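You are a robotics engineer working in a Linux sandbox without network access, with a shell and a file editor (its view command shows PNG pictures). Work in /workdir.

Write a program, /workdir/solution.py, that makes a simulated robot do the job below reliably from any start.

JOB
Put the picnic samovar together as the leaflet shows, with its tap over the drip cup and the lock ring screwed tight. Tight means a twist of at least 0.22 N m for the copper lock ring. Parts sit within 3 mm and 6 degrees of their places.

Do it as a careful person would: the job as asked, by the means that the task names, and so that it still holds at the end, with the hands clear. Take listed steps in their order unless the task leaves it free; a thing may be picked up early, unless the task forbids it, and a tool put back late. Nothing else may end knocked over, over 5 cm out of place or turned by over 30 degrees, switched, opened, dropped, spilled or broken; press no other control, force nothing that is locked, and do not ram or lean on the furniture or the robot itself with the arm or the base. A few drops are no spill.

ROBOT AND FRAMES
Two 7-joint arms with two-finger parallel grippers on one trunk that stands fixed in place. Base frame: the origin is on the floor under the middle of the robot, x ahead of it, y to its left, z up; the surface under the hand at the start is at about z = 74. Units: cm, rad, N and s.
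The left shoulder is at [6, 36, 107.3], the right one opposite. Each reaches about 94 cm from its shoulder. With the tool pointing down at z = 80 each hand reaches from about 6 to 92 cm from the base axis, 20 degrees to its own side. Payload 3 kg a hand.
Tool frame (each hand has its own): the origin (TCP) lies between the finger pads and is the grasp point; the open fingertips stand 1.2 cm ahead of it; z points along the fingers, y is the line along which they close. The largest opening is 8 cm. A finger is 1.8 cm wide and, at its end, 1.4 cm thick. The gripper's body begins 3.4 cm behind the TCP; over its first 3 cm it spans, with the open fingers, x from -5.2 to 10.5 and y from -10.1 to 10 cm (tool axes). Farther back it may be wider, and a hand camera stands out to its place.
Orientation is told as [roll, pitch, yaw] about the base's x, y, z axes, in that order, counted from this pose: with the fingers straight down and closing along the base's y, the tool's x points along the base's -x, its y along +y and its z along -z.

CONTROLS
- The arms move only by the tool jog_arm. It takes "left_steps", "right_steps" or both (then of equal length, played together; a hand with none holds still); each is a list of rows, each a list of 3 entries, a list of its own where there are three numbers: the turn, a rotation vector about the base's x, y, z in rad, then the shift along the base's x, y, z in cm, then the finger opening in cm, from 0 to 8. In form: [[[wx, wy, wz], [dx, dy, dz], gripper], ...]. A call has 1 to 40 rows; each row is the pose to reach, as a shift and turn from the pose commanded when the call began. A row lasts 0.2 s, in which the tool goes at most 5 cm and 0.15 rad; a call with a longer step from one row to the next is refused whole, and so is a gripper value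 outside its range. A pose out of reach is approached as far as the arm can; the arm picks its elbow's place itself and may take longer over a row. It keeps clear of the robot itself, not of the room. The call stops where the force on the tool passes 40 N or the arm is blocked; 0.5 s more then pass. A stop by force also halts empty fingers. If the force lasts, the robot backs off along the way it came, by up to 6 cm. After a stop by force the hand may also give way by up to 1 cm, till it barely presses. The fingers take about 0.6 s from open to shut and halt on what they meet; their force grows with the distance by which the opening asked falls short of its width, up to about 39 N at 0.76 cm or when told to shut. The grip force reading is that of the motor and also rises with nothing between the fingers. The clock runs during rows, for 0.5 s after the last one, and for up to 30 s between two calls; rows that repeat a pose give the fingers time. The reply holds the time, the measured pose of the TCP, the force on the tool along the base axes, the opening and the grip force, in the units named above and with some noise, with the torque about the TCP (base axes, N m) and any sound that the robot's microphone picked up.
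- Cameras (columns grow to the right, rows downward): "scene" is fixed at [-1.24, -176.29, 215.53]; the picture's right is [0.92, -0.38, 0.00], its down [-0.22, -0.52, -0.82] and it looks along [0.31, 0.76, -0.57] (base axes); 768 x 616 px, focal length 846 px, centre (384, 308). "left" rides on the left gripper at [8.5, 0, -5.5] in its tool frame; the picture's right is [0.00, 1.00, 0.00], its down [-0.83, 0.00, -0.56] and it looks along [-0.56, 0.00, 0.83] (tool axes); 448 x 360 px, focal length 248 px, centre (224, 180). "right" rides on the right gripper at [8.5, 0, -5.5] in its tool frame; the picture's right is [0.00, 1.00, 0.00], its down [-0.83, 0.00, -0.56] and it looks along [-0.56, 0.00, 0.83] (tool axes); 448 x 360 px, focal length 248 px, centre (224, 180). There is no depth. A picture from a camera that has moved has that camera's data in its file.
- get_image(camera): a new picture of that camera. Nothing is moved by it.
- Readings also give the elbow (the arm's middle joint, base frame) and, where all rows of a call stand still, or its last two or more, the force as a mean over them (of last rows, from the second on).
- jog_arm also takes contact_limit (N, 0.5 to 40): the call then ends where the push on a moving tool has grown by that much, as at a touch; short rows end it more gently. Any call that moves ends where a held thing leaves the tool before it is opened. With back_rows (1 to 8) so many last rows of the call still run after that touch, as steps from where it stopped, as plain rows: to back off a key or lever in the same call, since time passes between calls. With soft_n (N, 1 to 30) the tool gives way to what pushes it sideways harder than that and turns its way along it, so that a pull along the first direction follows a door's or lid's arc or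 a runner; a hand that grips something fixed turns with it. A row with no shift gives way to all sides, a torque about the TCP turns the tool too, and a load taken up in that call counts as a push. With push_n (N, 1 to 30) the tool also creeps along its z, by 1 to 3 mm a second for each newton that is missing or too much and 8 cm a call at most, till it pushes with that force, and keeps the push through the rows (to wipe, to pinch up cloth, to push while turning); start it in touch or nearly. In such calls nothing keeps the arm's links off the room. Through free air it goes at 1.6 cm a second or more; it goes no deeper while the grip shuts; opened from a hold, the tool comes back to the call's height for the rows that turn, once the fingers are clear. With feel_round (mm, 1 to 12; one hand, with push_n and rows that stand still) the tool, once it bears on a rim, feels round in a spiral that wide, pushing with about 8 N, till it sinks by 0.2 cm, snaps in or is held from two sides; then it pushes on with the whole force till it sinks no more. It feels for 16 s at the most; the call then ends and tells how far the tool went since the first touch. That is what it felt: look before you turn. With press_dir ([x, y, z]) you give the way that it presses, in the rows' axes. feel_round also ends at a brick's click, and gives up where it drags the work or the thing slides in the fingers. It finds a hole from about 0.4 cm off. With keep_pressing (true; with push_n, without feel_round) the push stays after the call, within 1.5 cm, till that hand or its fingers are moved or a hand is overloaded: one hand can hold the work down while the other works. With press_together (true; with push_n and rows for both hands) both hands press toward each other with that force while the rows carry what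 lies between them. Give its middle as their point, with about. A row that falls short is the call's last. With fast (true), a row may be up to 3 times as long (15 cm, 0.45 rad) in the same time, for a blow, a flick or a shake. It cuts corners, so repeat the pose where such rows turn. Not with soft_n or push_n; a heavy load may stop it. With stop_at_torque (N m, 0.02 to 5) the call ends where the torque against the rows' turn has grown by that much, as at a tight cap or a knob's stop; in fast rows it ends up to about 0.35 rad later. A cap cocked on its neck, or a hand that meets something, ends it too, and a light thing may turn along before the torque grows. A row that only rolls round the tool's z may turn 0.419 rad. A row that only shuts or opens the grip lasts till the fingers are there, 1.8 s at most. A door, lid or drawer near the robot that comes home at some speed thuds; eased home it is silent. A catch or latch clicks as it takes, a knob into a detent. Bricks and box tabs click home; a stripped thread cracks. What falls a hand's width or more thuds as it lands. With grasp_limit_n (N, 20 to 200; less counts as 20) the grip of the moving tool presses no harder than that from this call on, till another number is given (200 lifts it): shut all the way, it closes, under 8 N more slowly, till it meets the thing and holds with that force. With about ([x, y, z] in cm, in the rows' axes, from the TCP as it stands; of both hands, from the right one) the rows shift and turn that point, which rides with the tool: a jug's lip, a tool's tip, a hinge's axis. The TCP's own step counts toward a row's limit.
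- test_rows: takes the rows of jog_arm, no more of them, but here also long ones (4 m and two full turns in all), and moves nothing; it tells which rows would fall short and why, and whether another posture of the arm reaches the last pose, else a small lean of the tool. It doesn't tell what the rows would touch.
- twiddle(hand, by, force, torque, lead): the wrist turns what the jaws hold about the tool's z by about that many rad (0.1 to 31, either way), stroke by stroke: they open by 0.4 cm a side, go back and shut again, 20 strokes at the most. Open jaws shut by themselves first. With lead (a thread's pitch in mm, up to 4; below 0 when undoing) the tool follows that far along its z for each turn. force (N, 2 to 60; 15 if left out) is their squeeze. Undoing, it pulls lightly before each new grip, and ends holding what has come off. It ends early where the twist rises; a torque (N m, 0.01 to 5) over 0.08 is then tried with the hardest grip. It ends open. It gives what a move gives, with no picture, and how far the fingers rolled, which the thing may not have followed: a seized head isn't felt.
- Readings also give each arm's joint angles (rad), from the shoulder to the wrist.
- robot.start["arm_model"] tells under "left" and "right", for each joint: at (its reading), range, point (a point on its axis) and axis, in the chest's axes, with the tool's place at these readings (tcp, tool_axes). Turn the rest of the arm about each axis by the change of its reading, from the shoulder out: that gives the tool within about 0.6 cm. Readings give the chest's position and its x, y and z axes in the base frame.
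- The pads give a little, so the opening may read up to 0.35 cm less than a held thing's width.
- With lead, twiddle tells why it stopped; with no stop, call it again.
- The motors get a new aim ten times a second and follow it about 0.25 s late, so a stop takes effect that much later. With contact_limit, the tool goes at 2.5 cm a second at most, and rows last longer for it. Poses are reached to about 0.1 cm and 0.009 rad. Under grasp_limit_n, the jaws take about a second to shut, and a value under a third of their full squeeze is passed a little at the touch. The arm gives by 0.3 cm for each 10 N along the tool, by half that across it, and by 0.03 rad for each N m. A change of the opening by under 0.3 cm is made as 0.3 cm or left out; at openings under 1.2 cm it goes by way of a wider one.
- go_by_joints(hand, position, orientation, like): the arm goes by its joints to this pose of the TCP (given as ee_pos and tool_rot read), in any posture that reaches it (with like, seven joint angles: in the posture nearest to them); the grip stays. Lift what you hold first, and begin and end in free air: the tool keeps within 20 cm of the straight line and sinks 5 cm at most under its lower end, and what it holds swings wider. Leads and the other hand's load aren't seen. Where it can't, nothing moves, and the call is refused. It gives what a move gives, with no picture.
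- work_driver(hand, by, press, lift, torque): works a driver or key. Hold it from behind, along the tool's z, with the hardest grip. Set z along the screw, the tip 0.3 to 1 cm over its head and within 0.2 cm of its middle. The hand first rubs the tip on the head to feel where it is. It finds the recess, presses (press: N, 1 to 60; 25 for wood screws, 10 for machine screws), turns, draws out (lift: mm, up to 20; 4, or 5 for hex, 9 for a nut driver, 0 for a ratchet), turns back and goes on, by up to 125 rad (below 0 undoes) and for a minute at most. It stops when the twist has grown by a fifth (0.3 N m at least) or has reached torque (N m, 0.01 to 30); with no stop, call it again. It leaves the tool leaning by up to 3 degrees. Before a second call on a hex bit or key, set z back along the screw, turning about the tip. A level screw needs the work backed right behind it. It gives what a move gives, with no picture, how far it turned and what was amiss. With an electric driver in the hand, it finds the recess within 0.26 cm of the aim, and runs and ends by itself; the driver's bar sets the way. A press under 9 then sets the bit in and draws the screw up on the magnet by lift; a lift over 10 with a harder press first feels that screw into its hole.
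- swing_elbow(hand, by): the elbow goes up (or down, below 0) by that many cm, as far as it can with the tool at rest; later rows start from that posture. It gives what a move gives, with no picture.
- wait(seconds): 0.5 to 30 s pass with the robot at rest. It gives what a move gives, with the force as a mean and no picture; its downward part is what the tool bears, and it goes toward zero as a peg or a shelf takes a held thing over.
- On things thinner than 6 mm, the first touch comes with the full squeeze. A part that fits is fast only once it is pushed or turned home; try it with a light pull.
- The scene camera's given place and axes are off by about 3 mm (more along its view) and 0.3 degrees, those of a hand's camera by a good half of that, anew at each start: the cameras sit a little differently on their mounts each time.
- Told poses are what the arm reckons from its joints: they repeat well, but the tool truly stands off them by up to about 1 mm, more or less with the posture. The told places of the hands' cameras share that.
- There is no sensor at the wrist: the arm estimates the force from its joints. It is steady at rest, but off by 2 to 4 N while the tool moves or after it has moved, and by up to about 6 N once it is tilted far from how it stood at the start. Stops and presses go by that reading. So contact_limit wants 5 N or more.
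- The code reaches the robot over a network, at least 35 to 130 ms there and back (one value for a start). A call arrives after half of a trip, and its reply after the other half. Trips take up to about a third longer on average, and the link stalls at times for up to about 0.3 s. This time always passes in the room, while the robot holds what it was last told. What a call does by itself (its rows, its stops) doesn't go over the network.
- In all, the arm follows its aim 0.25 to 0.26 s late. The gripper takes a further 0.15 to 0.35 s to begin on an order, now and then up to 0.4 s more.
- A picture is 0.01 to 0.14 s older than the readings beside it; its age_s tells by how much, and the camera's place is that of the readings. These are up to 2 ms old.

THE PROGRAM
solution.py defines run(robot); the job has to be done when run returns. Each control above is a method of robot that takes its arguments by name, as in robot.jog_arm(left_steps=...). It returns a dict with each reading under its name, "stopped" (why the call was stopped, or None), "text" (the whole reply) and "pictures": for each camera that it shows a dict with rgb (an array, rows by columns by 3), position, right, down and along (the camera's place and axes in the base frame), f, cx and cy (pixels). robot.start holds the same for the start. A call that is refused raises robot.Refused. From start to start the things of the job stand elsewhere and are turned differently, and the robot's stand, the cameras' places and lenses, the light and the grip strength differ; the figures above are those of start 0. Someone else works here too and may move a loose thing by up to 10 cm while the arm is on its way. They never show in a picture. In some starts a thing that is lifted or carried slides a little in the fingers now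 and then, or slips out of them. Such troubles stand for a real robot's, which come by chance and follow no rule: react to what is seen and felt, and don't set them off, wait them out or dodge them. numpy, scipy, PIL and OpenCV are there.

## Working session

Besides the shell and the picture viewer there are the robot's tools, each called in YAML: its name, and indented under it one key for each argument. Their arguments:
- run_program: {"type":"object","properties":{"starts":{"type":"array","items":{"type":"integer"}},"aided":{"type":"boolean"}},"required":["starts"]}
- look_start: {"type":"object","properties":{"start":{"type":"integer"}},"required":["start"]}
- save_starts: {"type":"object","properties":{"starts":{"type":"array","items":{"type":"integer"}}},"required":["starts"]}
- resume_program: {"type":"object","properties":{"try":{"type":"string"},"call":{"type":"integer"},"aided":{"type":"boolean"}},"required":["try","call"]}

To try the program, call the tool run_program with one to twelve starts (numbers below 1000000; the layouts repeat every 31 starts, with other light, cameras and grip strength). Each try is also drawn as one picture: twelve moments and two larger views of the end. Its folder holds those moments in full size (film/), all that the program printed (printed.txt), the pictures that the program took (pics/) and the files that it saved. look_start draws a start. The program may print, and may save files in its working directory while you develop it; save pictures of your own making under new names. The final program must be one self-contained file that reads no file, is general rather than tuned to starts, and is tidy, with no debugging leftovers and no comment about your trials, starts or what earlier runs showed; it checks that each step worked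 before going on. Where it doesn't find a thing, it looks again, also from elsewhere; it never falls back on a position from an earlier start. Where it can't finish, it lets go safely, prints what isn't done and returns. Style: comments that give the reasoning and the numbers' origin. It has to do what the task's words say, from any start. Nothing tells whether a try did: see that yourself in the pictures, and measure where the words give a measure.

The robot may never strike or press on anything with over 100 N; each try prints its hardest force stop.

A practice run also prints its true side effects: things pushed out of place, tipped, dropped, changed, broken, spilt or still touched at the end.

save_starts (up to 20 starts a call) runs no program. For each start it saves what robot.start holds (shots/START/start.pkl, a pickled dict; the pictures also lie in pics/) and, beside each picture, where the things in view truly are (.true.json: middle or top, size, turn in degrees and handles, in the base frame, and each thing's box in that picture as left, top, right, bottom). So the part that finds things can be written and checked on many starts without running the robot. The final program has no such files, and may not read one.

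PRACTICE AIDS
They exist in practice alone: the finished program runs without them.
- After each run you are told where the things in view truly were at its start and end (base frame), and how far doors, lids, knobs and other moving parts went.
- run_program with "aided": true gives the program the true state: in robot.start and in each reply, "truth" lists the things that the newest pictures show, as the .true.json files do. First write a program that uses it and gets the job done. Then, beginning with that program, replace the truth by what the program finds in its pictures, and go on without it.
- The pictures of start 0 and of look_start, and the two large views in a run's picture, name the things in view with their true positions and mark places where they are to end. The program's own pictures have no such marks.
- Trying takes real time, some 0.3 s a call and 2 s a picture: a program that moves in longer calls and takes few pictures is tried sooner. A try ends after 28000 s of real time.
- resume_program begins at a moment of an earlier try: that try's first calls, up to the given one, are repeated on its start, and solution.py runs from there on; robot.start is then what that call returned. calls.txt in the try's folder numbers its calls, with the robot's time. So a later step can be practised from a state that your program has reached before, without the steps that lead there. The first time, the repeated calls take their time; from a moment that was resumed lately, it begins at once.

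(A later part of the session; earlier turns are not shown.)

```bash
cd /workdir && sed -n 311,600p src/g_job.py
```

```text
                tool = self.tool_for(arm, plan.goal, tool)
        self.set_down(arm, tool, plan.goal[2, 3])
        if toppled:
            self.study(name, [])
            if name not in self.table.poses:
                raise Mishap(f"the {name} has rolled away")

    def put_back(self, arm):
        """Sets the held part down where it came from."""
        home, tool, _ = arm.source
        if arm.held not in self.table.seated:
            self.draw_out(arm)
            tool = self.tool_for(arm, home, tool)
            self.travel(arm, arm.within_reach(shifted(tool, UP * 2.5)))
        self.set_down(arm, tool, home[2, 3])

    def put(self, arm, goal):
        """Brings the held part into its seat, measuring both anew on the way down."""
        table, name, part = self.table, arm.held, PARTS[arm.held]
        inward, views = -unit(part.entry), []
        spin = upright(0, 0, 0, heading_of(goal) - heading_of(table.seat(name)))
        # A part that stops on its seat's rim is short by the entry's whole depth; heights are known to 0.15 cm.
        home = np.clip(np.linalg.norm(part.entry) / 3, 0.2, 0.3)
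        # The drawer is slid in 0.08 cm over its floor, which is half of its play.
        start, lift = (0.4 * UP, 0 * UP) if part.entry[2] else (0.08 * UP, 0.08 * UP)

        def tool(offset):
            return table.seat(name) @ frame(offset) @ spin @ inverse(arm.grip)

        def way():
            return table.seat(name)[:3, :3] @ inward

        def is_home():
            return (tool(0 * UP) - arm.pose)[:3, 3] @ way() < home

        def measure(slide):
            views.append(arm.look())
            self.locate_held(arm, views[-1])
            self.locate(part.on, views[-2:], slide, [(SHAPES[name], arm.pose @ arm.grip)])

        self.travel(arm, arm.within_reach(tool(part.entry + 3.5 * UP)))
        measure(0.2)
        for attempt in range(3):
            arm.move(tool(part.entry + 0.9 * UP), step=1.0)
            measure(0.08)
            arm.move(tool(part.entry + start), step=0.5)
            for limit in (6, 10):
                arm.feel(tool(0.6 * inward + lift), limit)
                if is_home():
                    return
            if attempt:
                arm.move(arm.pose, rest=3, push_n=10, feel_round=3, press_dir=way().tolist())
                if is_home():
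                    return
            arm.move(tool(part.entry + start), step=0.7, rest=0)
        raise Mishap(f"the {name} does not go into its seat")

    # ------------------------------------------------------------ the leaflet's steps

    def sight_in_seat(self, name, views, depth=0.0):
        """The pose in which the views show a part that should be in its seat, or that much deeper."""
        table, shape = self.table, SHAPES[name]
        self.locate(PARTS[name].on, views, 0.1)
        expected = upright(*(table.seat(name)[:3, 3] - depth * UP), heading_of(table.poses[name]))
        spread = [0.15, 0.15, 0.15, 0.02, 0.02, 1e-4 if shape.round else 0.4 / shape.radius]
        seen = fit(views, shape, expected, spread, table.things(name))
        if seen.support < DOUBTFUL:
            raise Mishap(f"the {name} is not to be seen in its seat")
        return seen.pose

    def check_seat(self, name, views):
        """Makes sure that a part sits in its seat; tells by how much it is turned there."""
        table = self.table
        pose = table.poses[name] = self.sight_in_seat(name, views)
        if not table.in_seat(name):
            raise Mishap(f"the {name} sits off its seat")
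        table.poses[name] = upright(*pose[:2, 3], table.seat(name)[2, 3], heading_of(pose))
        return heading_of(table.off_seat(name))

    def square(self, name, look):
        """Checks a part in the views that look() gives, and turns it in its seat while it is askew."""
        table = self.table
        for turns_left in (2, 1, 0):
            askew = self.check_seat(name, look())
            if abs(askew) < ASKEW * (1 if turns_left else 2):
                return
            plan = table.plan(name, table.poses[name], self.arms)
            if not (turns_left and plan.arm):
                raise Mishap(f"the {name} stays askew")
            self.hover(name, plan)
            self.grasp(name, plan)
            axis = frame((plan.arm.pose @ plan.arm.grip)[:3, 3])
            plan.arm.move(axis @ upright(0, 0, 0, -askew) @ inverse(axis) @ plan.arm.pose, step=0.5)
            self.let_go(plan.arm, table.seat(name)[2, 3])

    def inspect(self, name, arm):
        """The key's thin bow shows its heading only from the side; the tank's shows best beside the foot's."""
        if name == "key":
            self.square(name, lambda: self.circle(SHAPES[name], self.table.poses[name], (-1, 1)))
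        elif name == "tank":
            self.square(name, lambda: [self.front_view(arm)])
        elif name == "pot":
            self.square(name, lambda: self.circle(SHAPES[name], self.table.poses[name], [0]))
        else:
            self.check_seat(name, [arm.look()] if arm else self.circle(SHAPES[name], self.table.poses[name], [0]))

    def stand_foot(self):
        """Shifts the foot, if it stands where the hands would lack room or reach."""
        table = self.table
        if self.site is None or apart(SHAPES["foot"], self.site, table.poses["foot"]) > 1.5:
            site = table.site(self.arms)
            if apart(SHAPES["foot"], site, table.poses["foot"]) > 0.5:
                self.shift("foot", site)
                arm = min(self.arms, key=lambda arm: np.linalg.norm((arm.pose - site)[:2, 3]))
                self.locate("foot", [self.front_view(arm)], 0.3)
            self.site = table.poses["foot"]

    def stand_up(self, name):
        """Sets a toppled part upright. One that lies upside down needs a first round to get onto its side."""
        for _ in range(4):
            if not self.table.toppled(name):
                return
            self.shift(name, None)
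        raise Mishap(f"the {name} won't stand up")

    def assemble(self, name):
        table, arm = self.table, None
        if "tank" not in table.seated:  # till then the foot can still be taken by its socket
            self.stand_foot()
        if name != "foot":
            if not (table.in_seat(name) and abs(heading_of(table.off_seat(name))) < 0.3):
                if name != "key":  # which can't stand by itself, and goes from where it lies into the tap
                    self.stand_up(name)
                plan = self.take(name, table.seat(name))
                arm = plan.arm
                self.put(arm, plan.goal)
                self.let_go(arm, table.seat(name)[2, 3])
            self.inspect(name, arm)
        table.seated.append(name)

    def hold_tank(self, arm, grasp):
        """Takes the tank by the handle on this arm's side, and turns its tap over the cup."""
        table = self.table
        self.travel(arm, table.poses["tank"] @ grasp @ frame((0, 0, -6)), opening=8)
        self.locate("tank", [arm.look()], 0.25)
        tool = table.poses["tank"] @ grasp
        arm.move(tool @ frame((0, 0, -3)), step=1.5, rest=0)
        if arm.feel(tool, 8) and np.linalg.norm((tool - arm.pose)[:3, 3]) > 0.6:
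            raise Mishap("the fingers met something at the tank's handle")
        arm.fingers_to(HANDLE_LENGTH - 0.36)  # which presses with about 19 N
        if abs(arm.width - HANDLE_LENGTH) > 0.2:
            raise Mishap("the fingers missed the tank's handle")
        # Under the ring's twist the arm and the pads will give by about 0.015 rad, clockwise.
        square = upright(*table.poses["tank"][:3, 3], heading_of(table.poses["foot"]) + 0.015)
        arm.move(square @ grasp, step=0.3)
        table.set("tank", square)

    def free_tank(self, arm):
        arm.fingers_to(8)
        arm.move(arm.pose @ frame((0, 0, -6)), step=1.5, rest=0)
        self.park(arm)

    def twist(self, arm):
        """Winds the ring a little farther and lets go; tells by how much the wrist's torque fell with that."""
        arm.move(arm.pose @ upright(0, 0, 0, 0.04), step=0.3, rest=3)  # 0.02 rad take up the arms' give
        wound = arm.torque[2]
        arm.fingers_to(6.5)
        return wound - arm.torque[2]

    def screw(self, arm, holder):
        """Turns the ring down in strokes of the wrist, till it takes the twist.

        The lid is a hard stop, and a fast stroke into it would jolt the loose parts out of their seats. So the
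        last stroke is slow, and the grip so light that the pads slip at about 0.4 N m."""
        table, lead, squeeze = self.table, RING_PITCH / (2 * np.pi), 20
        first = arm.bearing(table.poses["ring"]) + arm.sign * np.mean(arm.TWIST) + STROKE / 2

        def tool(angle, height=0.0):
            return tool_at(table.poses["ring"][:3, 3] + PARTS["ring"].hold + UP * height, first - angle)

        self.travel(arm, arm.within_reach(tool(0, 6)), opening=7.5)
        try:
            self.locate("ring", [arm.look()], 0.1, holder.things())
            arm.move(tool(0, 2), step=1.5)
            arm.feel(tool(0), 8)
            for _ in range(8):  # the thread's three turns take five strokes
                arm.move(arm.pose, opening=0, rest=2, grasp_limit_n=squeeze)
                if abs(arm.width - PARTS["ring"].width) > 0.35:
                    raise Mishap("the fingers missed the lock ring")
                left = table.poses["ring"][2, 3] - table.seat("ring")[2, 3] + RING_TRAVEL
                stopped = arm.move(*(tool(angle, -lead * angle) for angle in np.linspace(0, STROKE, 5)[1:]),
                                   step=4.5 if left > lead * (STROKE + 1) else 1.3, stop_at_torque=0.25)
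                turned = first - arm.angles(arm.pose)[0]
                table.poses["ring"] = shifted(table.poses["ring"], -UP * min(lead * turned, left))
                if stopped and self.twist(arm) > TWIST:
                    return
                squeeze = 200 if stopped else squeeze  # which is no limit
                arm.fingers_to(6.5)
                arm.move(*(tool(angle) for angle in np.linspace(turned, 0, 5)[1:]), step=4.5)
            raise Mishap("the lock ring does not come tight")
        finally:
            arm.move(arm.pose, opening=7.5, rest=2, grasp_limit_n=200)
            arm.move(shifted(arm.pose, UP * 0.5), arm.within_reach(shifted(arm.pose, UP * 6)), step=1.5)

    def tighten(self):
        """Screws the ring down with one hand, while the other keeps the tank from turning along."""
        table = self.table
        cost, arm, holder, handle = table.plan_twist(self.arms)
        if cost == np.inf:
            raise Mishap("the hands have no room to turn the lock ring")
        self.park(arm)
        try:
            self.hold_tank(holder, handle)
            self.screw(arm, holder)
        finally:
            self.free_tank(holder)
        if self.sight_in_seat("ring", [arm.look()], RING_TRAVEL)[2, 3] > table.seat("ring")[2, 3] - RING_TRAVEL / 2:
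            raise Mishap("the lock ring has not come down on the lid")
        if abs(self.check_seat("tank", [self.front_view(arm)])) > 1.5 * ASKEW:
            raise Mishap("the tap has turned away from the cup")

    def review(self):
        """A last look at the whole samovar, from where the hand is well clear of it."""
        table = self.table
        shape, foot = table.samovar(), table.poses["foot"]
        view = self.view_from(foot @ tool_at((-25, 0, 28), pitch=-0.5))
        if fit([view], shape, foot, resting(shape, foot, 0.3), table.things(*PARTS)).support < DOUBTFUL:
            raise Mishap("the samovar no longer looks as it was put together")

    # ------------------------------------------------------------ the whole

    def free_hands(self):
        """Sets down what a hand still holds, if need be right where it is, and raises the hands off the work."""
        for arm in self.arms:
            with contextlib.suppress(Mishap):
                if arm.held:
                    self.put_back(arm)
            if arm.held:
                arm.held = None
                with contextlib.suppress(Mishap):
                    arm.feel(at_height(arm.pose, TABLE))
                arm.fingers_to(min(arm.width + 2, 8))
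            with contextlib.suppress(Mishap):
                rise = np.clip(TABLE + 30 - arm.pose[2, 3], 0, 12)
                arm.move(shifted(arm.pose, UP * min(rise, 1)), arm.within_reach(shifted(arm.pose, UP * rise)), step=2.0)

    def persist(self, name, step):
        """Does a step; after a mishap it frees the hands, looks round and tries again."""
        for tries_left in range(5, -1, -1):
            try:
                if tries_left < 5 or name not in self.table.poses:
                    self.survey(name)
                return step()
            except Mishap as mishap:
                print(f"{mishap}; {'trying again' if tries_left else 'giving up'}")
                self.free_hands()
                if not tries_left:
                    raise

    def run(self):
        for name in PARTS:
            self.persist(name, functools.partial(self.assemble, name))
            if name == "ring":
                self.persist(name, self.tighten)
                # The key sits loosely in the tap, and may have been shaken round.
                self.persist("key", functools.partial(self.inspect, "key", None))
        self.review()


def run(robot):
    job = Job(robot)
    try:
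        job.run()
    except (Mishap, robot.Refused) as trouble:
        print("Not done:", trouble)
        with contextlib.suppress(Mishap, robot.Refused):
            job.free_hands()
            for arm in job.arms:
                job.park(arm)
```

```bash
cd /workdir && cat src/d_sight.py
```

```text
# ---------------------------------------------------------------- sight

CHANCE = 0.25  # the support that a wrong outline finds in clutter


class View:
    """A picture of a hand's camera, made ready for matching outlines in it."""
    CONTRAST = 8.0  # grey levels a pixel at which an edge counts half; grain stays under 3

    def __init__(self, picture, tool, opening, mount=np.zeros(3)):
        axes = Rotation.from_matrix(np.c_[picture["right"], picture["down"], picture["along"]]).as_matrix()
        self.pose = frame(picture["position"] + tool[:3, :3] @ mount, axes)
        self.eye, self.tool, self.f = self.pose[:3, 3], tool, picture["f"]
        self.centre = np.array([picture["cx"], picture["cy"]]) - 0.5  # pixel indices name a pixel's middle
        self.fingers, self.opening = fingers(tool, opening), opening
        self.rgb = cv2.GaussianBlur(np.asarray(picture["rgb"], np.float32), (0, 0), 0.7)
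        self.size = np.array(self.rgb.shape[1::-1])
        self.gx, self.gy = (cv2.Sobel(self.rgb, cv2.CV_32F, *order) / 8 for order in ((1, 0), (0, 1)))
        self.fields = {}

    def project(self, points):
        """Pixels of the points, and whether they lie in the picture."""
        local = (points - self.eye) @ self.pose[:3, :3]
        pixels = local[..., :2] / np.maximum(local[..., 2:], 1e-3) * self.f + self.centre
        return pixels, (local[..., 2] > 3) & (pixels > 3).all(-1) & (pixels < self.size - 4).all(-1)

    def across(self, points, ways):
        """For edge points: their normals in the picture, how far they move along these for a cm
        along each base axis, and how little their edge is foreshortened."""
        local, ways = (points - self.eye) @ self.pose[:3, :3], ways @ self.pose[:3, :3]
        ray = local[:, :2] / local[:, 2:]
        along = ways[:, :2] - ray * ways[:, 2:]
        normals = unit(along)[:, ::-1] * [1, -1]
        slopes = self.f * np.c_[normals, -(normals * ray).sum(1)] / local[:, 2:]
        return normals, slopes @ self.pose[:3, :3].T, np.minimum(np.linalg.norm(along, axis=1), 1)

    def sample(self, image, pixels):
        index = np.clip(np.rint(pixels), 0, self.size - 1).astype(int)
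        return image[index[..., 1], index[..., 0]]

    def field(self, blur):
        """The picture's edges as complex numbers of twice their normal's angle, spread by blur pixels.

        An outline that lies on its edges scores 1 in it, and clutter cancels out."""
        if 0 not in self.fields:
            gx, gy = self.gx, self.gy
            twice = (gx * gx - gy * gy).sum(2) + 2j * (gx * gy).sum(2)
            strength, angle = np.abs(twice), np.angle(twice) / 2
            u, v = np.meshgrid(*(np.arange(n, dtype=np.float32) for n in self.size))
            beside = [cv2.remap(strength, u + side * np.cos(angle), v + side * np.sin(angle), cv2.INTER_LINEAR)
                      for side in (-1, 1)]
            self.fields[0] = (strength >= np.maximum(*beside)) * twice / (strength + self.CONTRAST ** 2)
        if blur not in self.fields:
            wide = 2.5 * blur * gaussian_filter(self.fields[0], blur)  # 2.5 = sqrt(2 pi) restores a line's height
            self.fields[blur] = wide / np.maximum(np.abs(wide), 1)
        return self.fields[blur]

    def nearest_edges(self, pixels, normals, reach):
        """How many pixels along each normal the likeliest edge lies, and how clear it is (0 to 1)."""
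        steps = np.arange(-reach - 0.5, reach + 0.75, 0.5)
        line = np.float32(pixels[:, None] + steps[:, None] * normals[:, None])
        gx, gy = (cv2.remap(g, line[..., 0], line[..., 1], cv2.INTER_CUBIC) for g in (self.gx, self.gy))
        nx, ny = normals[:, None, :1], normals[:, None, 1:]
        over, along = np.linalg.norm(gx * nx + gy * ny, axis=2), np.linalg.norm(gy * nx - gx * ny, axis=2)
        middle = over[:, 1:-1]
        peak = (middle >= over[:, :-2]) & (middle > over[:, 2:]) & (middle > 2 * along[:, 1:-1])
        merit = peak * np.sqrt(middle) * np.exp(-(steps[1:-1] / reach) ** 2)
        best = merit.argmax(1) + 1
        before, top, after = (over[np.arange(len(best)), best + k] for k in (-1, 0, 1))
        offsets = steps[best] + 0.25 * (before - after) / np.minimum(before - 2 * top + after, -1e-6)
        found = merit.max(1) > 0
        return np.where(found, offsets, 0), found * top ** 2 / (top ** 2 + self.CONTRAST ** 2)

    def unhidden(self, points, others):
        """Which points are in the picture and behind neither a finger nor one of the other things."""
        seen = self.project(points)[1]
        for shape, pose in [*self.fingers, *others]:
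            if seen.any():
                back = inverse(pose)
                seen[seen] = ~shape.hides(carry(back, points[seen]), carry(back, self.eye))
        return seen

    def colours(self):
        """For each material, how much each pixel looks like it (0 to 1)."""
        # The fingers are grey, so they show the light's and the camera's colour cast.
        spots = [(0.9, side * (self.opening / 2 + 1.1 + 0.7 * max(0, -0.4 - z)), z)
                 for side in (-1, 1) for z in np.linspace(-1.5, 1, 12)]
        grey = np.median(np.log(self.sample(self.rgb, self.project(carry(self.tool, spots))[0]) + 8), 0)
        r, g, b = np.moveaxis(np.log(self.rgb + 8) - grey + grey.mean(), 2, 0)
        light = np.maximum(np.maximum(r, g), b) - np.percentile(g, 75)

        def rise(value, low, high):
            return np.clip((value - low) / (high - low), 0, 1)

        dark = rise(light, -1.2, -1.6)
        warm, red = rise(r - b, 0.45, 0.75), rise(r - g, 0.38, 0.55)
        return np.stack([
            np.maximum(warm * (1 - 0.6 * red), 0.5 * dark), warm * red,
            dark * rise(np.abs(r - b), 0.6, 0.3), np.maximum(rise(b - g, 0.15, 0.4), 0.3 * dark),
            rise(r - b, 0.3, 0.5) * rise(r - g, 0.1, 0.25), rise(b - r, -0.1, 0.03) * (1 - dark)])


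Sighting = collections.namedtuple("Sighting", "pose support share length")
SCATTER = np.random.default_rng(0).normal(size=(2500, 6)) * np.linspace(0, 1.6, 2500)[:, None] ** 0.5


def weight(seen):
    """How many more edge points speak for a sighting than would by chance."""
    return (seen.support - CHANCE) * seen.length


def doubled(normals):
    return (normals[:, 0] - 1j * normals[:, 1]) ** 2


def outline_in(view, shape, pose, others):
    """The edge points that the view should show, their directions, and the share that is in sight."""
    points, ways, _ = shape.edges(carry(inverse(pose), view.eye))
    seen = view.unhidden(carry(pose, points), others)
    return points[seen], ways[seen], seen.mean()


def fit(views, shape, expected, spread, others=(), about=None):
    """The pose near the expected one in which the shape's edges lie on the pictures' edges.

    spread: how far it may be off (1 sigma) along and round the axes of the frame `about`, which is
    the base's at the shape's middle if left out. support: the part of the outline that met an edge.
    """
    about = frame(carry(expected, shape.middle)) if about is None else about
    spread, back = np.asarray(spread, float), inverse(about) @ expected

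    def moved(change):
        return about @ frame(change[:3], turn(change[3:])) @ back

    def outlines(pose):
        found = [(view, *outline_in(view, shape, pose, others)) for view in views]
        return [entry for entry in found if len(entry[1]) >= 10]

    def settle(change, seen, reaches):
        for reach in reaches:
            pose = moved(change)
            normal, right, met, whole = np.diag(spread ** -2), -change / spread ** 2, 0, 0
            for view, points, ways, _ in seen:
                at = carry(pose, points)
                normals, slopes, length = view.across(at, ways @ pose[:3, :3].T)
                offsets, clear = view.nearest_edges(view.project(at)[0], normals, reach)
                weights = length * clear / (1 + (offsets / (0.3 * reach)) ** 2)
                jacobian = np.c_[slopes @ about[:3, :3],
                                 np.cross(at - carry(about, change[:3]), slopes) @ about[:3, :3]]
                normal, right = normal + (jacobian.T * weights) @ jacobian, right + jacobian.T @ (weights * offsets)
                # Edges are found to about 0.6 pixels, and the shapes are true to about 0.03 cm.
                near = np.abs(offsets) < 0.6 + 0.03 * np.linalg.norm(slopes, axis=1)
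                met, whole = met + (length * near * np.minimum(2 * clear, 1)).sum(), whole + length.sum()
            change = change + np.linalg.solve(normal, right)
        return met / whole, change

    seen = outlines(expected)
    if not seen:
        return Sighting(expected, 0.0, 0.0, 0)
    # Rims show two or three edges side by side, so scattered poses are rated first, to start on the right one.
    changes, rating = SCATTER * spread, -0.004 * (SCATTER ** 2).sum(1)
    turns = turn(changes[:, 3:]).transpose(0, 2, 1)
    for view, points, ways, _ in seen:
        some = thinned(len(points), 200)
        normals = view.across(carry(expected, points[some]), ways[some] @ expected[:3, :3].T)[0]
        pixels = view.project(carry(about, carry(back, points[some]) @ turns + changes[:, None, :3]))[0]
        rating = rating + (view.sample(view.field(2), pixels) * doubled(normals)).real.mean(1) / len(seen)
    _, change = max((settle(changes[k], seen, (3, 2)) for k in np.argsort(-rating)[:4]), key=lambda pair: pair[0])
    seen = outlines(moved(change)) or seen
    support, change = settle(change, seen, (3, 2, 2, 2))
    return Sighting(moved(change), support, max(entry[3] for entry in seen), sum(len(entry[1]) for entry in seen))


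def mount_error(view):
    """How far the camera truly sits from its told place (tool axes), by where it shows the dark pads."""
    ends = np.array([(PAD_EDGES + [0, view.opening / 2, 0]) * [1, side, 1] for side in (-1, 1)]).reshape(-1, 2, 3)
    points = carry(view.tool, np.linspace(ends[:, 0], ends[:, 1], 10).reshape(-1, 3))
    ways = np.tile(unit(ends[:, 1] - ends[:, 0]), (10, 1)) @ view.tool[:3, :3].T
    normals, slopes, _ = view.across(points, ways)
    shifts = 0.2 * SCATTER[:, :3]  # the task gives a good half of 3 mm
    pixels = view.project(points + shifts[:, None])[0]
    shift = shifts[(view.sample(view.field(1), pixels) * doubled(normals)).real.mean(1).argmax()]
    for reach in (3, 2, 2):
        offsets, clear = view.nearest_edges(view.project(points + shift)[0], normals, reach)
        weights = clear / (1 + (offsets / 0.8) ** 2)
        shift = shift + np.linalg.solve((slopes.T * weights) @ slopes + np.eye(3), slopes.T @ (weights * offsets))
    return -shift @ view.tool[:3, :3]


def tint(view, shape, axes, places, free):
    """How well the colours suit the shape at each of the places; free masks what is known to be other things."""
    points, _, materials = shape.skin()
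    some = thinned(len(points), 48)
    pixels, inside = view.project(places[:, None] + points[some] @ axes.T)
    u, v = np.moveaxis(np.clip(np.rint(pixels), 0, view.size - 1).astype(int), -1, 0)
    return np.where(inside & free[v, u], view.colours[materials[some], v, u], 0.2).mean(1)


def painted(view, things):
    """The pixels that the things cover, each solid taken as convex."""
    mask = np.zeros(view.size[::-1], np.uint8)
    for shape, pose in things:
        for solid in shape.solids * (shape is not TRAY):
            pixels, inside = view.project(carry(pose, solid.skin(0.7)[0]))
            if inside.any():
                cv2.fillConvexPoly(mask, cv2.convexHull(np.int32(np.clip(pixels + 0.5, -2000, 2000))), 1)
    return mask


def free_pixels(view, others):
    """The pixels that neither the fingers nor the other things account for."""
    return cv2.dilate(painted(view, [*view.fingers, *others]), np.ones((5, 5), np.uint8)) == 0


def coloured_pixels(view, shape, pose, free):
    """How many of the pixels that the shape would cover have its colours, less a toll for each."""
    covered = (painted(view, [(shape, pose)]) > 0) & free
    return (view.colours[np.unique(shape.skin()[2])].max(0)[covered] - 0.3).sum()


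def rate(view, shape, axes, places, step, free):
    """How much of the shape's outline lies on edges at each of the places, give or take half a step."""
    rating, sides = np.zeros(len(places)), shape.side_of((view.eye - places) @ axes)
    for side in np.unique(sides, axis=0):
        group = (sides == side).all(1)
        points, ways = (column @ axes.T for column in shape.outline_from(tuple(side)))
        normals, slopes, _ = view.across(points + places[group].mean(0), ways)
        blur = int(np.clip(round(0.6 * step * np.linalg.norm(slopes, axis=1).mean()), 1, 6))
        pixels, inside = view.project(places[group, None] + points)
        match = (view.sample(view.field(blur), pixels) * doubled(normals)).real - 0.1
        rating[group] = (match * (inside & view.sample(free, pixels))).sum(1)
    return rating


def search(view, shape, rests, ground, others):
    """Looks for the shape all over the table; gives the merit (0 to 1) and pose of the likeliest place.

    rests: poses in which it may lie on a plane at z = 0. ground: gives a grid of places on the ground.
    Colour picks out places cheaply, the outline rates them, and a fit settles the best of them.
    """
    step, free = max(0.4, 0.07 * shape.radius), free_pixels(view, others)
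    grid = ground(step)
    grid = grid[view.project(grid)[1] & (np.linalg.norm(grid - view.eye, axis=1) < 60)]
    wanted = view.colours[np.unique(shape.skin()[2])].max(0) * free
    near = cv2.dilate(np.uint8(cv2.blur(np.float32(wanted), (3, 3)) > 0.4), np.ones((15, 15), np.uint8))
    tinted = []
    for rest in rests:
        places = grid + rest[:3, 3] - carry(rest, shape.middle) * [1, 1, 0]
        places = places[view.sample(near, view.project(places + rest[:3, :3] @ shape.middle)[0]) > 0]
        tinted.append((rest[:3, :3], places, tint(view, shape, rest[:3, :3], places, free)))
    least = max([0.25, *np.sort(np.concatenate([colour for _, _, colour in tinted]))[-30000:][:1]])
    rated = []
    for axes, places, colour in tinted:
        places, colour = places[colour >= least], colour[colour >= least]
        rated += zip(rate(view, shape, axes, places, step, free) * np.sqrt(colour), places, itertools.repeat(axes))

    tried = []
    for _, place, axes in sorted(rated, key=lambda entry: -entry[0])[:400]:
        if len(tried) < 6 and not any(apart(shape, frame(place, axes), other) < 3 * step for other in tried):
            tried.append(frame(place, axes))
    if not tried:
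        return 0.0, None

    def merit_of(seen):
        colour = tint(view, shape, seen.pose[:3, :3], seen.pose[None, :3, 3], free)[0]
        return seen.support * min(1, 0.55 + colour) * min(1, 0.4 + seen.share)

    best = max((fit([view], shape, pose, resting(shape, pose, step), others) for pose in tried),
               key=lambda seen: (merit_of(seen) - CHANCE) * seen.length)
    best = righted(view, shape, best, others)
    return merit_of(best), best.pose


def righted(view, shape, seen, others, margin=0):
    """The sighting, or one at another heading that is better by a margin of edge points.

    A round body fits at any heading; only its tap, spout or handles tell the true one. These are
    thin, so their colour is counted too: a cm2 of it like the 15 edge points round it.
    """
    if shape.round:
        return seen
    place, free = seen.pose[:3, 3], free_pixels(view, others)
    turned = [turn(UP * angle) @ seen.pose[:3, :3] for angle in np.arange(0.2, 6.1, 0.05)]
    likeliest = max(turned, key=lambda axes: rate(view, shape, axes, place[None], 0.4, free)[0])
    rivals = [fit([view], shape, frame(place, axes), resting(shape, seen.pose, 0.4), others)
              for axes in (likeliest, turn(UP * np.pi) @ seen.pose[:3, :3])]
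    worth = 15 * (np.linalg.norm(place - view.eye) / view.f) ** 2
    return max([seen, *(rival for rival in rivals if rival.support > 0.75 * seen.support)],
               key=lambda one: (weight(one) + worth * coloured_pixels(view, shape, one.pose, free)
                                + margin * (one is seen)))


def stray_places(views, shape, ground, others):
    """Places, the likeliest first, where the views show the shape's colours and no known thing."""
    grid = ground(1.0) + UP * 0.35 * shape.radius
    colour, count = np.zeros((2, len(grid)))
    for view in views:
        free = free_pixels(view, others)
        stray = view.colours[np.unique(shape.skin()[2])].max(0) * free
        pixels, inside = view.project(grid)
        seen = inside & view.sample(free, pixels) & (np.linalg.norm(grid - view.eye, axis=1) < 70)
        # Blurred over a third of the shape's radius, which is 6 pixels a cm from a lookout.
        colour = colour + seen * np.sqrt(view.sample(gaussian_filter(stray, 2 * shape.radius), pixels))
        count = count + seen
    rating, places = colour / (count + 0.5), []
    for k in np.argsort(-rating)[:(rating > 0.2).sum()]:
        if all(np.linalg.norm(grid[k] - place) > 1.5 * shape.radius for place in places):
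            places.append(grid[k])
    return places


def tumbled(views, shape, place, level, others):
    """A few poses in which the shape may lie near the place, turned in whatever way.

    Random poses each climb toward a better match of colour and edges, and the worse ones drop out round by round.
    """
    random, frees = np.random.default_rng(0), [free_pixels(view, others) for view in views]
    skin, _, materials = (column[thinned(len(column), 64)] for column in shape.skin())

    def rate_all(axes, middles, blur):
        def placed(points):
            return (points - shape.middle) @ axes.transpose(0, 2, 1) + middles[:, None]

        body = placed(skin)
        rating = -0.3 * len(views) * np.maximum(level(middles) - 0.3 - body[..., 2].min(1), 0)  # sunk in the ground
        for view, free in zip(views, frees):
            pixels, inside = view.project(body)
            u, v = np.moveaxis(np.clip(np.rint(pixels), 0, view.size - 1).astype(int), -1, 0)
            rating += np.where(inside & free[v, u], view.colours[materials, v, u], 0.3).mean(1)
            eyes = ((view.eye - middles)[:, None] @ axes)[:, 0] + shape.middle
            sides, which = np.unique(shape.side_of(eyes), axis=0, return_inverse=True)
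            points, ways = np.stack([shape.sketch_from(tuple(side)) for side in sides], 1)[:, which.ravel()]
            pixels, inside = view.project(placed(points))
            du, dv = np.moveaxis(unit(view.project(placed(points + 0.1 * ways))[0] - pixels), -1, 0)
            match = (view.sample(view.field(blur), pixels) * (dv + 1j * du) ** 2).real
            rating += 1.5 * np.where(inside & view.sample(free, pixels), match, 0.1).mean(1)
        return rating

    count = 600 if shape.round else 3000  # which puts a start within about 0.2 rad of any pose
    axes = Rotation.from_quat(random.normal(size=(count, 4))).as_matrix()
    middles = place + 0.2 * shape.radius * random.normal(size=(count, 3))
    for stride, blur, tries, keep in ((0.15, 6, 12, count // 4), (0.07, 4, 24, count // 12), (0.03, 2, 48, count)):
        rating = rate_all(axes, middles, blur)
        for _ in range(tries):
            steps = stride * random.normal(size=(len(axes), 6)) * random.random((len(axes), 1))
            turned, moved = turn(2 * steps[:, 3:]) @ axes, middles + shape.radius * steps[:, :3]
            new = rate_all(turned, moved, blur)
            up = new > rating
            axes[up], middles[up], rating[up] = turned[up], moved[up], new[up]
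        best = np.argsort(-rating)[:keep]
        axes, middles = axes[best], middles[best]
    poses = []
    for pose in (frame(middle - turned @ shape.middle, turned) for turned, middle in zip(axes, middles)):
        if len(poses) < 8 and all(apart(shape, pose, other) > 0.3 * shape.radius for other in poses):
            poses.append(pose)
    return poses


def resting(shape, pose, slide):
    """The spread of a thing that may have slid that far (cm) on a level ground."""
    return [slide, slide, 0.1, 1e-4, 1e-4, 1e-4 if shape.round and pose[2, 2] ** 2 > 0.99 else slide / shape.radius]


def adrift(shape, slide):
    """The spread of a thing that may be off by that much in every way."""
    return [slide] * 3 + [slide / shape.radius] * 3


def apart(shape, one, two):
    """How far apart two poses put the shape: its middle's way plus its rim's."""
    angle = np.linalg.norm(one[:3, 2] - two[:3, 2] if shape.round else turn_vector(one[:3, :3] @ two[:3, :3].T))
    return np.linalg.norm(carry(one, shape.middle) - carry(two, shape.middle)) + angle * shape.radius


def headings(shape, span=2 * np.pi):
    """Upright poses at headings so close that the shape's rim moves by about a step of the search."""
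    count = 1 if shape.round else int(span / max(0.4 / shape.radius, 0.09))
    return [upright(0, 0, 0, span * k / count) for k in range(count)]
```

```bash
cd /workdir && cat dev/tail.py dev/build.sh dev/ed.py dev/mkdrop.py; ls runs | tail -20; ls dev
```

```text
# ======== development instrumentation (not part of the final program)
import pickle, time, traceback
np.set_printoptions(suppress=True, precision=2, linewidth=220)
_LOG = open("log.txt", "w"); _SHOTS = []; _TRUTH = {}; _T0 = time.time(); _ST = {"t": 0, "n": 0}
_NAMES={'samovar foot':'foot','ash drawer':'drawer','samovar tank':'tank','iron grate':'grate','samovar ring lid':'lid','tap key':'key','brass drip cup':'cup','samovar crown':'crown','blue china cover':'cover','blue china pot':'pot','copper lock ring':'ring'}
_OFF={'foot':(4.18,0),'drawer':(0,-1.87),'tank':(2.87,0),'pot':(0,-0.2)}
def _log(*a): print(f"[{_ST['n']:3d} {_ST['t']:5.0f}]", *a, file=_LOG, flush=True)
def _truth(r):
    for o in r.get("truth") or []:
        if o["name"] in _NAMES:
            n=_NAMES[o["name"]]; _TRUTH[n]=(upright(o['centre'][0],o['centre'][1],o['foot_top_z'][0],np.radians(o['yaw']+90))@frame((*_OFF.get(n,(0,0)),0)),o['tilt'],_ST['n'])
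def _p(pose): return f"{pose[:3,3]} h{np.degrees(heading_of(pose)):.1f} t{np.degrees(tilt_of(pose)):.1f}"
class _Robot:
    def __init__(s, r): s._r = r; s.start = r.start; s.Refused = r.Refused
    def __getattr__(s, k):
        f = getattr(s._r, k)
        def call(**kw):
            r = f(**kw); _ST["n"] += 1; _ST["t"] = r.get("time", _ST["t"]); _truth(r)
            if k == "test_rows": _log("  test", r["text"][:90].replace("\n", " "))
            elif k != "get_image":
                h = kw.get("hand") or ("left" if "left_steps" in kw else "right")
                extra = [l for l in r["text"].split("\n") if l and not l.startswith(("left", "right", "chest", "time", "stopped"))]
                _log(" ", k[:4], h[0], len(kw.get(h + "_steps", [])), {a: b for a, b in kw.items() if "steps" not in a and a != "hand"} or "", r[h + "_ee_pos"], r[h + "_tool_rot"], "F", r[h + "_contact_force"], "w", r[h + "_width"], r[h + "_gripper_force"], (r["stopped"] or "")[:150], str(extra or "")[:400])
            return r
        return call
_look = Arm.look
def _mylook(self):
    got = {}; real = self.robot
    class Tap:
        def get_image(_, **kw): got["r"] = real.get_image(**kw); return got["r"]
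    self.robot = Tap(); v = _look(self); self.robot = real
    v.index = len(_SHOTS)
    _SHOTS.append(dict(picture=got["r"]["pictures"][self.side], cam=self.side, tool=self.pose.copy(), width=self.width, mount=np.median(self.mounts or [np.zeros(3)], 0), held=self.held, grip=None if self.grip is None else self.grip.copy(), poses={k: p.copy() for k, p in _JOB[0].table.poses.items()}, trays=list(_JOB[0].table.trays), stands=list(_JOB[0].table.stands), seated=list(_JOB[0].table.seated), truth={n: t for n, t in _TRUTH.items() if t[2] == _ST["n"]}, call=_ST["n"], fits=[]))
    _log("  look", v.index, self.side); return v
Arm.look = _mylook
_fit = fit; _QUIET = [0]; _WATCH = []
def fit(views, shape, expected, spread, others=(), about=None):
    seen = _fit(views, shape, expected, spread, others, about)
    if _WATCH and seen.share > 0.2: _WATCH.append(f"{next(n for n, s in SHAPES.items() if s is shape)}:{seen.support:.2f}/{seen.share:.1f}")
    if not _QUIET[0]:
        n = next((n for n, s in SHAPES.items() if s is shape), "tray" if shape is TRAY else "key" if shape is KEY_IN_STAND else "stack")
        t = _TRUTH.get(n); e = f"ERR {seen.pose[:3,3]-t[0][:3,3]} h{np.degrees(wrap(heading_of(seen.pose)-heading_of(t[0])))*(not shape.round):.1f} tt{t[1]}" if t and t[2] >= _ST["n"] - 1 else ""
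        _log(f"    fit {n}{'*' if about is not None else ''} {[v.index for v in views]} s{spread[0]} sup {seen.support:.2f} sh {seen.share:.2f} n{seen.length} {_p(seen.pose)} d{(seen.pose-expected)[:3,3]}", e)
        _SHOTS[views[-1].index]["fits"].append((n, seen.pose, seen.support))
    return seen
def _quiet(f):
    def g(*a, **k):
        _QUIET[0] += 1
        try: r = f(*a, **k)
        finally: _QUIET[0] -= 1
        if f.__name__ == "search" and r[0] > 0.3: _log("    search", next((n for n, s in SHAPES.items() if s is a[1]), "?"), a[0].index, f"{r[0]:.2f}", _p(r[1]))
        return r
    return g
search = _quiet(search); righted = _quiet(righted)
def _wrap(cls, name, show=None):
    f = getattr(cls, name)
    def g(self, *a, **k):
        if not show: _log(name.upper(), *[x if isinstance(x, str) else getattr(x, "side", "") for x in a])
        try: r = f(self, *a, **k)
        except Mishap as e: _log("MISHAP in", name, e); raise
        if show: _log(name.upper(), show(a, r))
        return r
    setattr(cls, name, g)
for _n in "survey grasp put let_go put_back hold_tank free_tank tighten shift inspect stand_up review free_hands".split(): _wrap(Job, _n)
_wrap(Job, "check_seat", lambda a, r: f"{a[0]} off {_JOB[0].table.off_seat(a[0])[:3,3]} askew {np.degrees(r):.1f}")
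_study = Job.study
def _mystudy(self, name, views):
    _log("STUDY", name); t0 = time.time(); _study(self, name, views); p = self.table.poses.get(name); t = _TRUTH.get(name)
    _log("STUDIED", name, "NOT FOUND" if p is None else _p(p), f"{time.time()-t0:.0f}s", "TRUE", t and (t[0][:3,3], t[1], t[2]))
Job.study = _mystudy
_watch = Job.watch
def _mywatch(self, view, *a):
    _QUIET[0] += 1; _WATCH[:] = [1]
    try: _watch(self, view, *a)
    finally: _QUIET[0] -= 1; _log("    watch", *_WATCH[1:]); _WATCH[:] = []
Job.watch = _mywatch
_plan = Table.plan
def _myplan(self, name, seat, arms, **k):
    r = _plan(self, name, seat, arms, **k)
    if self is _JOB[0].table: _log(f"PLAN {name} cost {r[0]:.1f} {r[1].side} grasp {r[1].angles(self.poses[name]@r[2])} w{r.width} put {r[1].angles(r.goal@r[2])} goal {_p(r.goal)}" if r[1] else f"PLAN {name} none")
    return r
Table.plan = _myplan
_wrap(Table, "aside", lambda a, r: r[0] + _p(r[1]))
_wrap(Table, "site", lambda a, r: _p(r))
_wrap(Table, "way_out", lambda a, r: r)
_JOB = [None]; _init = Job.__init__
def _myinit(self, robot): _JOB[0] = self; _init(self, robot)
Job.__init__ = _myinit
_run = run
def run(robot):
    _truth(robot.start)
    try: _run(_Robot(robot))
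    except Exception: traceback.print_exc(file=_LOG); print(traceback.format_exc()[-600:])
    _log("END", round(time.time() - _T0), "s real"); pickle.dump(_SHOTS, open("shots.pkl", "wb")); print("calls", _ST["n"], "time", _ST["t"], "pictures", len(_SHOTS))
#!/bin/bash
cd /workdir; cat src/*.py > dev/core.py
if [ "$1" = final ]; then cp dev/core.py solution.py; else cat dev/core.py dev/tail.py > solution.py; fi
python3 -m pyflakes dev/core.py 2>/dev/null; python3 -c "import ast;ast.parse(open('solution.py').read())"
def sub(path, old, new):
    s=open(path).read(); assert s.count(old)==1, (path, old, s.count(old))
    open(path,'w').write(s.replace(old,new))
A,B,D,E,F,G,C='src/a_head.py','src/b_geom.py','src/d_sight.py','src/e_arm.py','src/f_table.py','src/g_job.py','src/c_parts.py'
"mkdrop.py '{start: [parts]}' seed : appends the drop harness to solution.py"
import sys,pickle,numpy as np
cfg=eval(sys.argv[1]); rng=np.random.default_rng(int(sys.argv[2])); out={}
for k,parts in cfg.items():
    s=pickle.load(open(f'shots/{k}/start.pkl','rb')); key=tuple(list(s['left_ee_pos'])+list(s['right_ee_pos']))
    assert key not in out
    out[tuple(float(x) for x in key)]={p:round(float(rng.uniform(4,22)),1) for p in parts.split()} if isinstance(parts,str) else parts
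open('solution.py','a').write(open('dev/drop.py').read().replace('@CONFIG@',repr(out)))
024_start3
024_start4
024_start6
024_start7
024_start9
025_start2
026_start2
027_start6
028_start1
028_start10
028_start13
028_start14
028_start15
028_start16
028_start17
028_start18
028_start19
028_start2
028_start5
028_start6
a.png
b.png
ba.py
build.sh
c.png
cal005.pkl
calib_feat.py
core.py
cov.sh
data.py
drop.py
ed.py
exp_lib.py
fit.pkl
fitdims.py
lg.sh
lib0.py
m1.txt
m2.txt
mkdrop.py
mm.sh
mock.py
mont.py
pads.py
rect.py
sh.py
site0.npy
site11.npy
site12.npy
site13.npy
site2.npy
site3.npy
site4.npy
site5.npy
site6.npy
site7.npy
site8.npy
site9.npy
solution_keep.py
src_ctx4
src_ctx7
sv.py
t.py
t2.py
tail.py
taside.py
tcover.py
tkey.py
tplan.py
tsearch.py
tstay.py
```

```bash
cd /workdir && cp -r src dev/src_ctx8 && for s in 15 17; do echo == $s; awk '/TIGHTEN/{f=1} f' runs/028_start$s/log.txt | grep -v "look\|test\|watch" | awk '/INSPECT key/{exit} {print}' | cut -c1-230 | grep -n "stop_at\|MISHAP\|HOLD\|FREE\|fit ring\|fit tank\|SURVEY" | head -60; done
```

```text
== 15
2:[355   627] HOLD_TANK left 
5:[358   632]     fit tank [88] s0.25 sup 0.52 sh 0.84 n455 [75.19 -3.77 79.23] h1.4 t0.0 d[0.05 0.02 0.03] ERR [ 0.02 -0.07  0.03] h-0.6 tt0
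12:[365   645]     fit ring [89] s0.1 sup 0.68 sh 0.74 n132 [75.24 -3.81 93.15] h-14.4 t0.0 d[ 0.02 -0.04  0.05] ERR [ 0.04 -0.01  0.05] h0.0 tt0
16:[369   658]   jog_ r 32 {'stop_at_torque': 0.25} [75.28, -3.86, 94.4] [0.002, 0.0, -0.893] F [-1.1, -2.0, 2.6] w 5.4 15.3  
20:[373   670]   jog_ r 32 {'stop_at_torque': 0.25} [75.28, -3.83, 94.33] [-0.002, 0.0, 2.911] F [-2.0, -2.0, 2.3] w 5.48 18.1 stopped in row 3 (right hand): the torque grew by the amount asked; the commanded pose is now the measured
26:[379   685]   jog_ r 32 {'stop_at_torque': 0.25} [75.42, -3.93, 94.32] [0.0, -0.005, -0.891] F [0.2, -8.0, 1.7] w 5.55 25.8  
30:[383   704]   jog_ r 32 {'stop_at_torque': 0.25} [75.25, -3.92, 94.17] [0.0, -0.007, -0.887] F [-0.9, -5.9, 3.4] w 5.55 25.8  
34:[387   725]   jog_ r 32 {'stop_at_torque': 0.25} [75.29, -3.73, 93.87] [0.004, -0.005, -0.89] F [1.2, -3.4, 0.2] w 5.4 25.2  
38:[391   744]   jog_ r 40 {'stop_at_torque': 0.25} [75.22, -3.86, 93.88] [-0.009, 0.002, 1.665] F [-0.7, -3.5, -0.4] w 5.48 25.3  
39:[392   746]   jog_ r 40 {'stop_at_torque': 0.25} [75.34, -3.86, 93.87] [0.0, 0.004, 1.443] F [-0.3, -3.5, -0.4] w 5.48 25.4 stopped in row 7 (right hand): the torque grew by the amount asked; the commanded pose is now the measured
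45:[398   764]   jog_ r 40 {'stop_at_torque': 0.25} [75.23, -3.77, 93.83] [-0.007, -0.002, 2.182] F [0.4, -1.5, -1.0] w 5.55 25.9 stopped in row 28 (right hand): the torque grew by the amount asked; the commanded pose is now the meas
51:[404   775]   jog_ r 40 {'stop_at_torque': 0.25} [75.36, -3.91, 93.82] [0.002, 0.005, -3.101] F [1.2, -1.4, 0.3] w 5.51 24.9 stopped in row 2 (right hand): the torque grew by the amount asked; the commanded pose is now the measure
58:[410   784] FREE_TANK left
64:[415   794] MISHAP in tighten the lock ring does not come tight
65:[415   794] FREE_HANDS
68:[417   797] SURVEY ring
90:[428   812] HOLD_TANK left 
93:[431   824]     fit tank [93] s0.25 sup 0.51 sh 0.76 n416 [75.39 -3.89 79.26] h2.1 t0.0 d[0.05 0.09 0.06] ERR [0.02 0.11 0.06] h0.1 tt0
100:[438   837]     fit ring [94] s0.1 sup 0.66 sh 0.63 n114 [75.43 -3.95 92.51] h-12.9 t0.0 d[ 0.01 -0.06  0.01] ERR [ 0.03 -0.05  0.01] h0.0 tt0
104:[442   845]   jog_ r 40 {'stop_at_torque': 0.25} [75.43, -3.97, 93.78] [0.0, -0.007, 3.062] F [1.9, -0.2, 0.4] w 5.4 15.7 stopped in row 6 (right hand): the torque grew by the amount asked; the commanded pose is now the measured o
110:[448   854]   jog_ r 40 {'stop_at_torque': 0.25} [75.46, -3.96, 93.85] [0.0, 0.002, -3.098] F [-1.4, -0.9, -0.2] w 5.51 26.0 stopped in row 2 (right hand): the torque grew by the amount asked; the commanded pose is now the measure
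116:[454   862]   jog_ r 40 {'stop_at_torque': 0.25} [75.46, -3.97, 93.84] [0.0, 0.002, 3.14] F [0.5, 1.2, 0.3] w 5.48 24.6 stopped in row 3 (right hand): the torque grew by the amount asked; the commanded pose is now the measured one
122:[460   871]   jog_ r 40 {'stop_at_torque': 0.25} [75.46, -3.96, 93.85] [0.0, 0.0, -3.101] F [0.5, -0.8, 0.2] w 5.51 26.0 stopped in row 3 (right hand): the torque grew by the amount asked; the commanded pose is now the measured on
128:[466   880]   jog_ r 40 {'stop_at_torque': 0.25} [75.37, -3.99, 93.84] [0.0, 0.002, 2.964] F [-0.9, -1.3, 0.1] w 5.48 25.6 stopped in row 8 (right hand): the torque grew by the amount asked; the commanded pose is now the measured 
133:[470   887] FREE_TANK left
139:[476   900]     fit tank [95] s0.1 sup 0.70 sh 0.54 n434 [75.42 -4.   79.22] h2.3 t0.0 d[ 0.02 -0.06  0.02] ERR [ 0.05 -0.    0.02] h0.3 tt0
140:[476   900]     fit ring [95] s0.15 sup 0.63 sh 0.65 n116 [75.42 -3.99 92.57] h-13.7 t0.2 d[0.   0.02 0.07] ERR [0.02 0.01 0.07] h0.0 tt0
144:[479   907]     fit tank [96] s0.15 sup 0.56 sh 0.70 n624 [75.31 -3.94 79.12] h2.0 t0.4 d[-0.24  0.08 -0.08] ERR [-0.06  0.06 -0.08] h0.0 tt0
== 17
4:[368   651] HOLD_TANK right 
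7:[371   656]     fit tank [95] s0.25 sup 0.53 sh 0.85 n463 [73.2  -0.77 79.22] h-7.5 t0.0 d[0.19 0.12 0.02] ERR [0.06 0.03 0.02] h0.5 tt0
14:[378   666]     fit ring [96] s0.1 sup 0.15 sh 0.69 n125 [73.41 -0.69 93.19] h-22.3 t0.0 d[0.15 0.07 0.09] ERR [-1.19  0.21  0.19] h0.0 tt5
17:[380   669] FREE_TANK right
23:[385   678] MISHAP in tighten the ring is not where it was
24:[385   678] FREE_HANDS
27:[387   679] SURVEY ring
53:[402   704] HOLD_TANK right 
56:[405   709]     fit tank [100] s0.25 sup 0.41 sh 0.85 n463 [73.37 -0.59 79.19] h-8.2 t0.0 d[ 0.18  0.28 -0.01] ERR [-0.02  0.05 -0.01] h4.8 tt0
63:[412   720]     fit ring [101] s0.1 sup 0.69 sh 0.73 n131 [73.43 -0.77 93.05] h-20.9 t0.0 d[-0.01 -0.19 -0.05] ERR [-0.07 -0.07 -0.05] h0.0 tt0
67:[416   732]   jog_ l 32 {'stop_at_torque': 0.25} [73.47, -0.79, 94.34] [0.004, 0.0, 3.012] F [-1.0, 1.8, 1.0] w 5.39 17.7  
71:[420   750]   jog_ l 32 {'stop_at_torque': 0.25} [73.45, -0.76, 94.22] [0.004, -0.004, 3.011] F [-0.6, 2.1, 1.8] w 5.5 18.8  
75:[424   763]   jog_ l 32 {'stop_at_torque': 0.25} [73.43, -0.76, 94.19] [-0.005, 0.0, 0.225] F [-1.2, 1.3, 0.8] w 5.54 19.8 stopped in row 6 (left hand): the torque grew by the amount asked; the commanded pose is now the measured o
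81:[430   780]   jog_ l 32 {'stop_at_torque': 0.25} [73.41, -0.82, 94.09] [0.003, 0.004, -2.407] F [0.4, 1.6, 1.3] w 5.39 29.8 stopped in row 25 (left hand): the torque grew by the amount asked; the commanded pose is now the measured
87:[436   799]   jog_ l 32 {'stop_at_torque': 0.25} [73.35, -0.77, 93.99] [0.002, 0.002, 3.009] F [0.1, 0.8, 3.1] w 5.5 30.6  
91:[440   813]   jog_ l 40 {'stop_at_torque': 0.25} [73.45, -0.78, 93.97] [-0.003, -0.005, 0.269] F [-0.6, 0.9, 1.6] w 5.39 30.2 stopped in row 15 (left hand): the torque grew by the amount asked; the commanded pose is now the measur
97:[446   833]   jog_ l 40 {'stop_at_torque': 0.25} [73.44, -0.82, 93.91] [0.0, -0.002, -0.721] F [-1.2, 0.7, 3.6] w 5.39 28.6  
98:[447   839]   jog_ l 40 {'stop_at_torque': 0.25} [73.41, -0.8, 93.9] [0.0, -0.001, -1.3] F [0.3, 0.8, 2.2] w 5.39 28.6 stopped in row 17 (left hand): the torque grew by the amount asked; the commanded pose is now the measured one 
104:[453   850]   jog_ l 40 {'stop_at_torque': 0.25} [73.41, -0.74, 93.88] [0.0, 0.001, 0.763] F [-0.6, 2.2, 0.0] w 5.39 28.8 stopped in row 4 (left hand): the torque grew by the amount asked; the commanded pose is now the measured on
109:[457   857] FREE_TANK right
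115:[463   866]     fit tank [102] s0.1 sup 0.59 sh 0.56 n525 [73.36 -0.83 79.2 ] h-7.0 t0.0 d[-0.01 -0.04  0.  ] ERR [-0.09 -0.18  0.  ] h0.0 tt0
116:[463   866]     fit ring [102] s0.15 sup 0.72 sh 0.65 n115 [73.39 -0.81 92.5 ] h-21.8 t0.6 d[0.04 0.02 0.  ] ERR [-0.11 -0.11  0.  ] h0.0 tt0
120:[466   869]     fit tank [103] s0.15 sup 0.58 sh 0.66 n590 [73.24 -0.84 79.06] h-7.4 t0.6 d[-0.03 -0.   -0.14] ERR [-0.21 -0.19 -0.14] h-0.4 tt0
```

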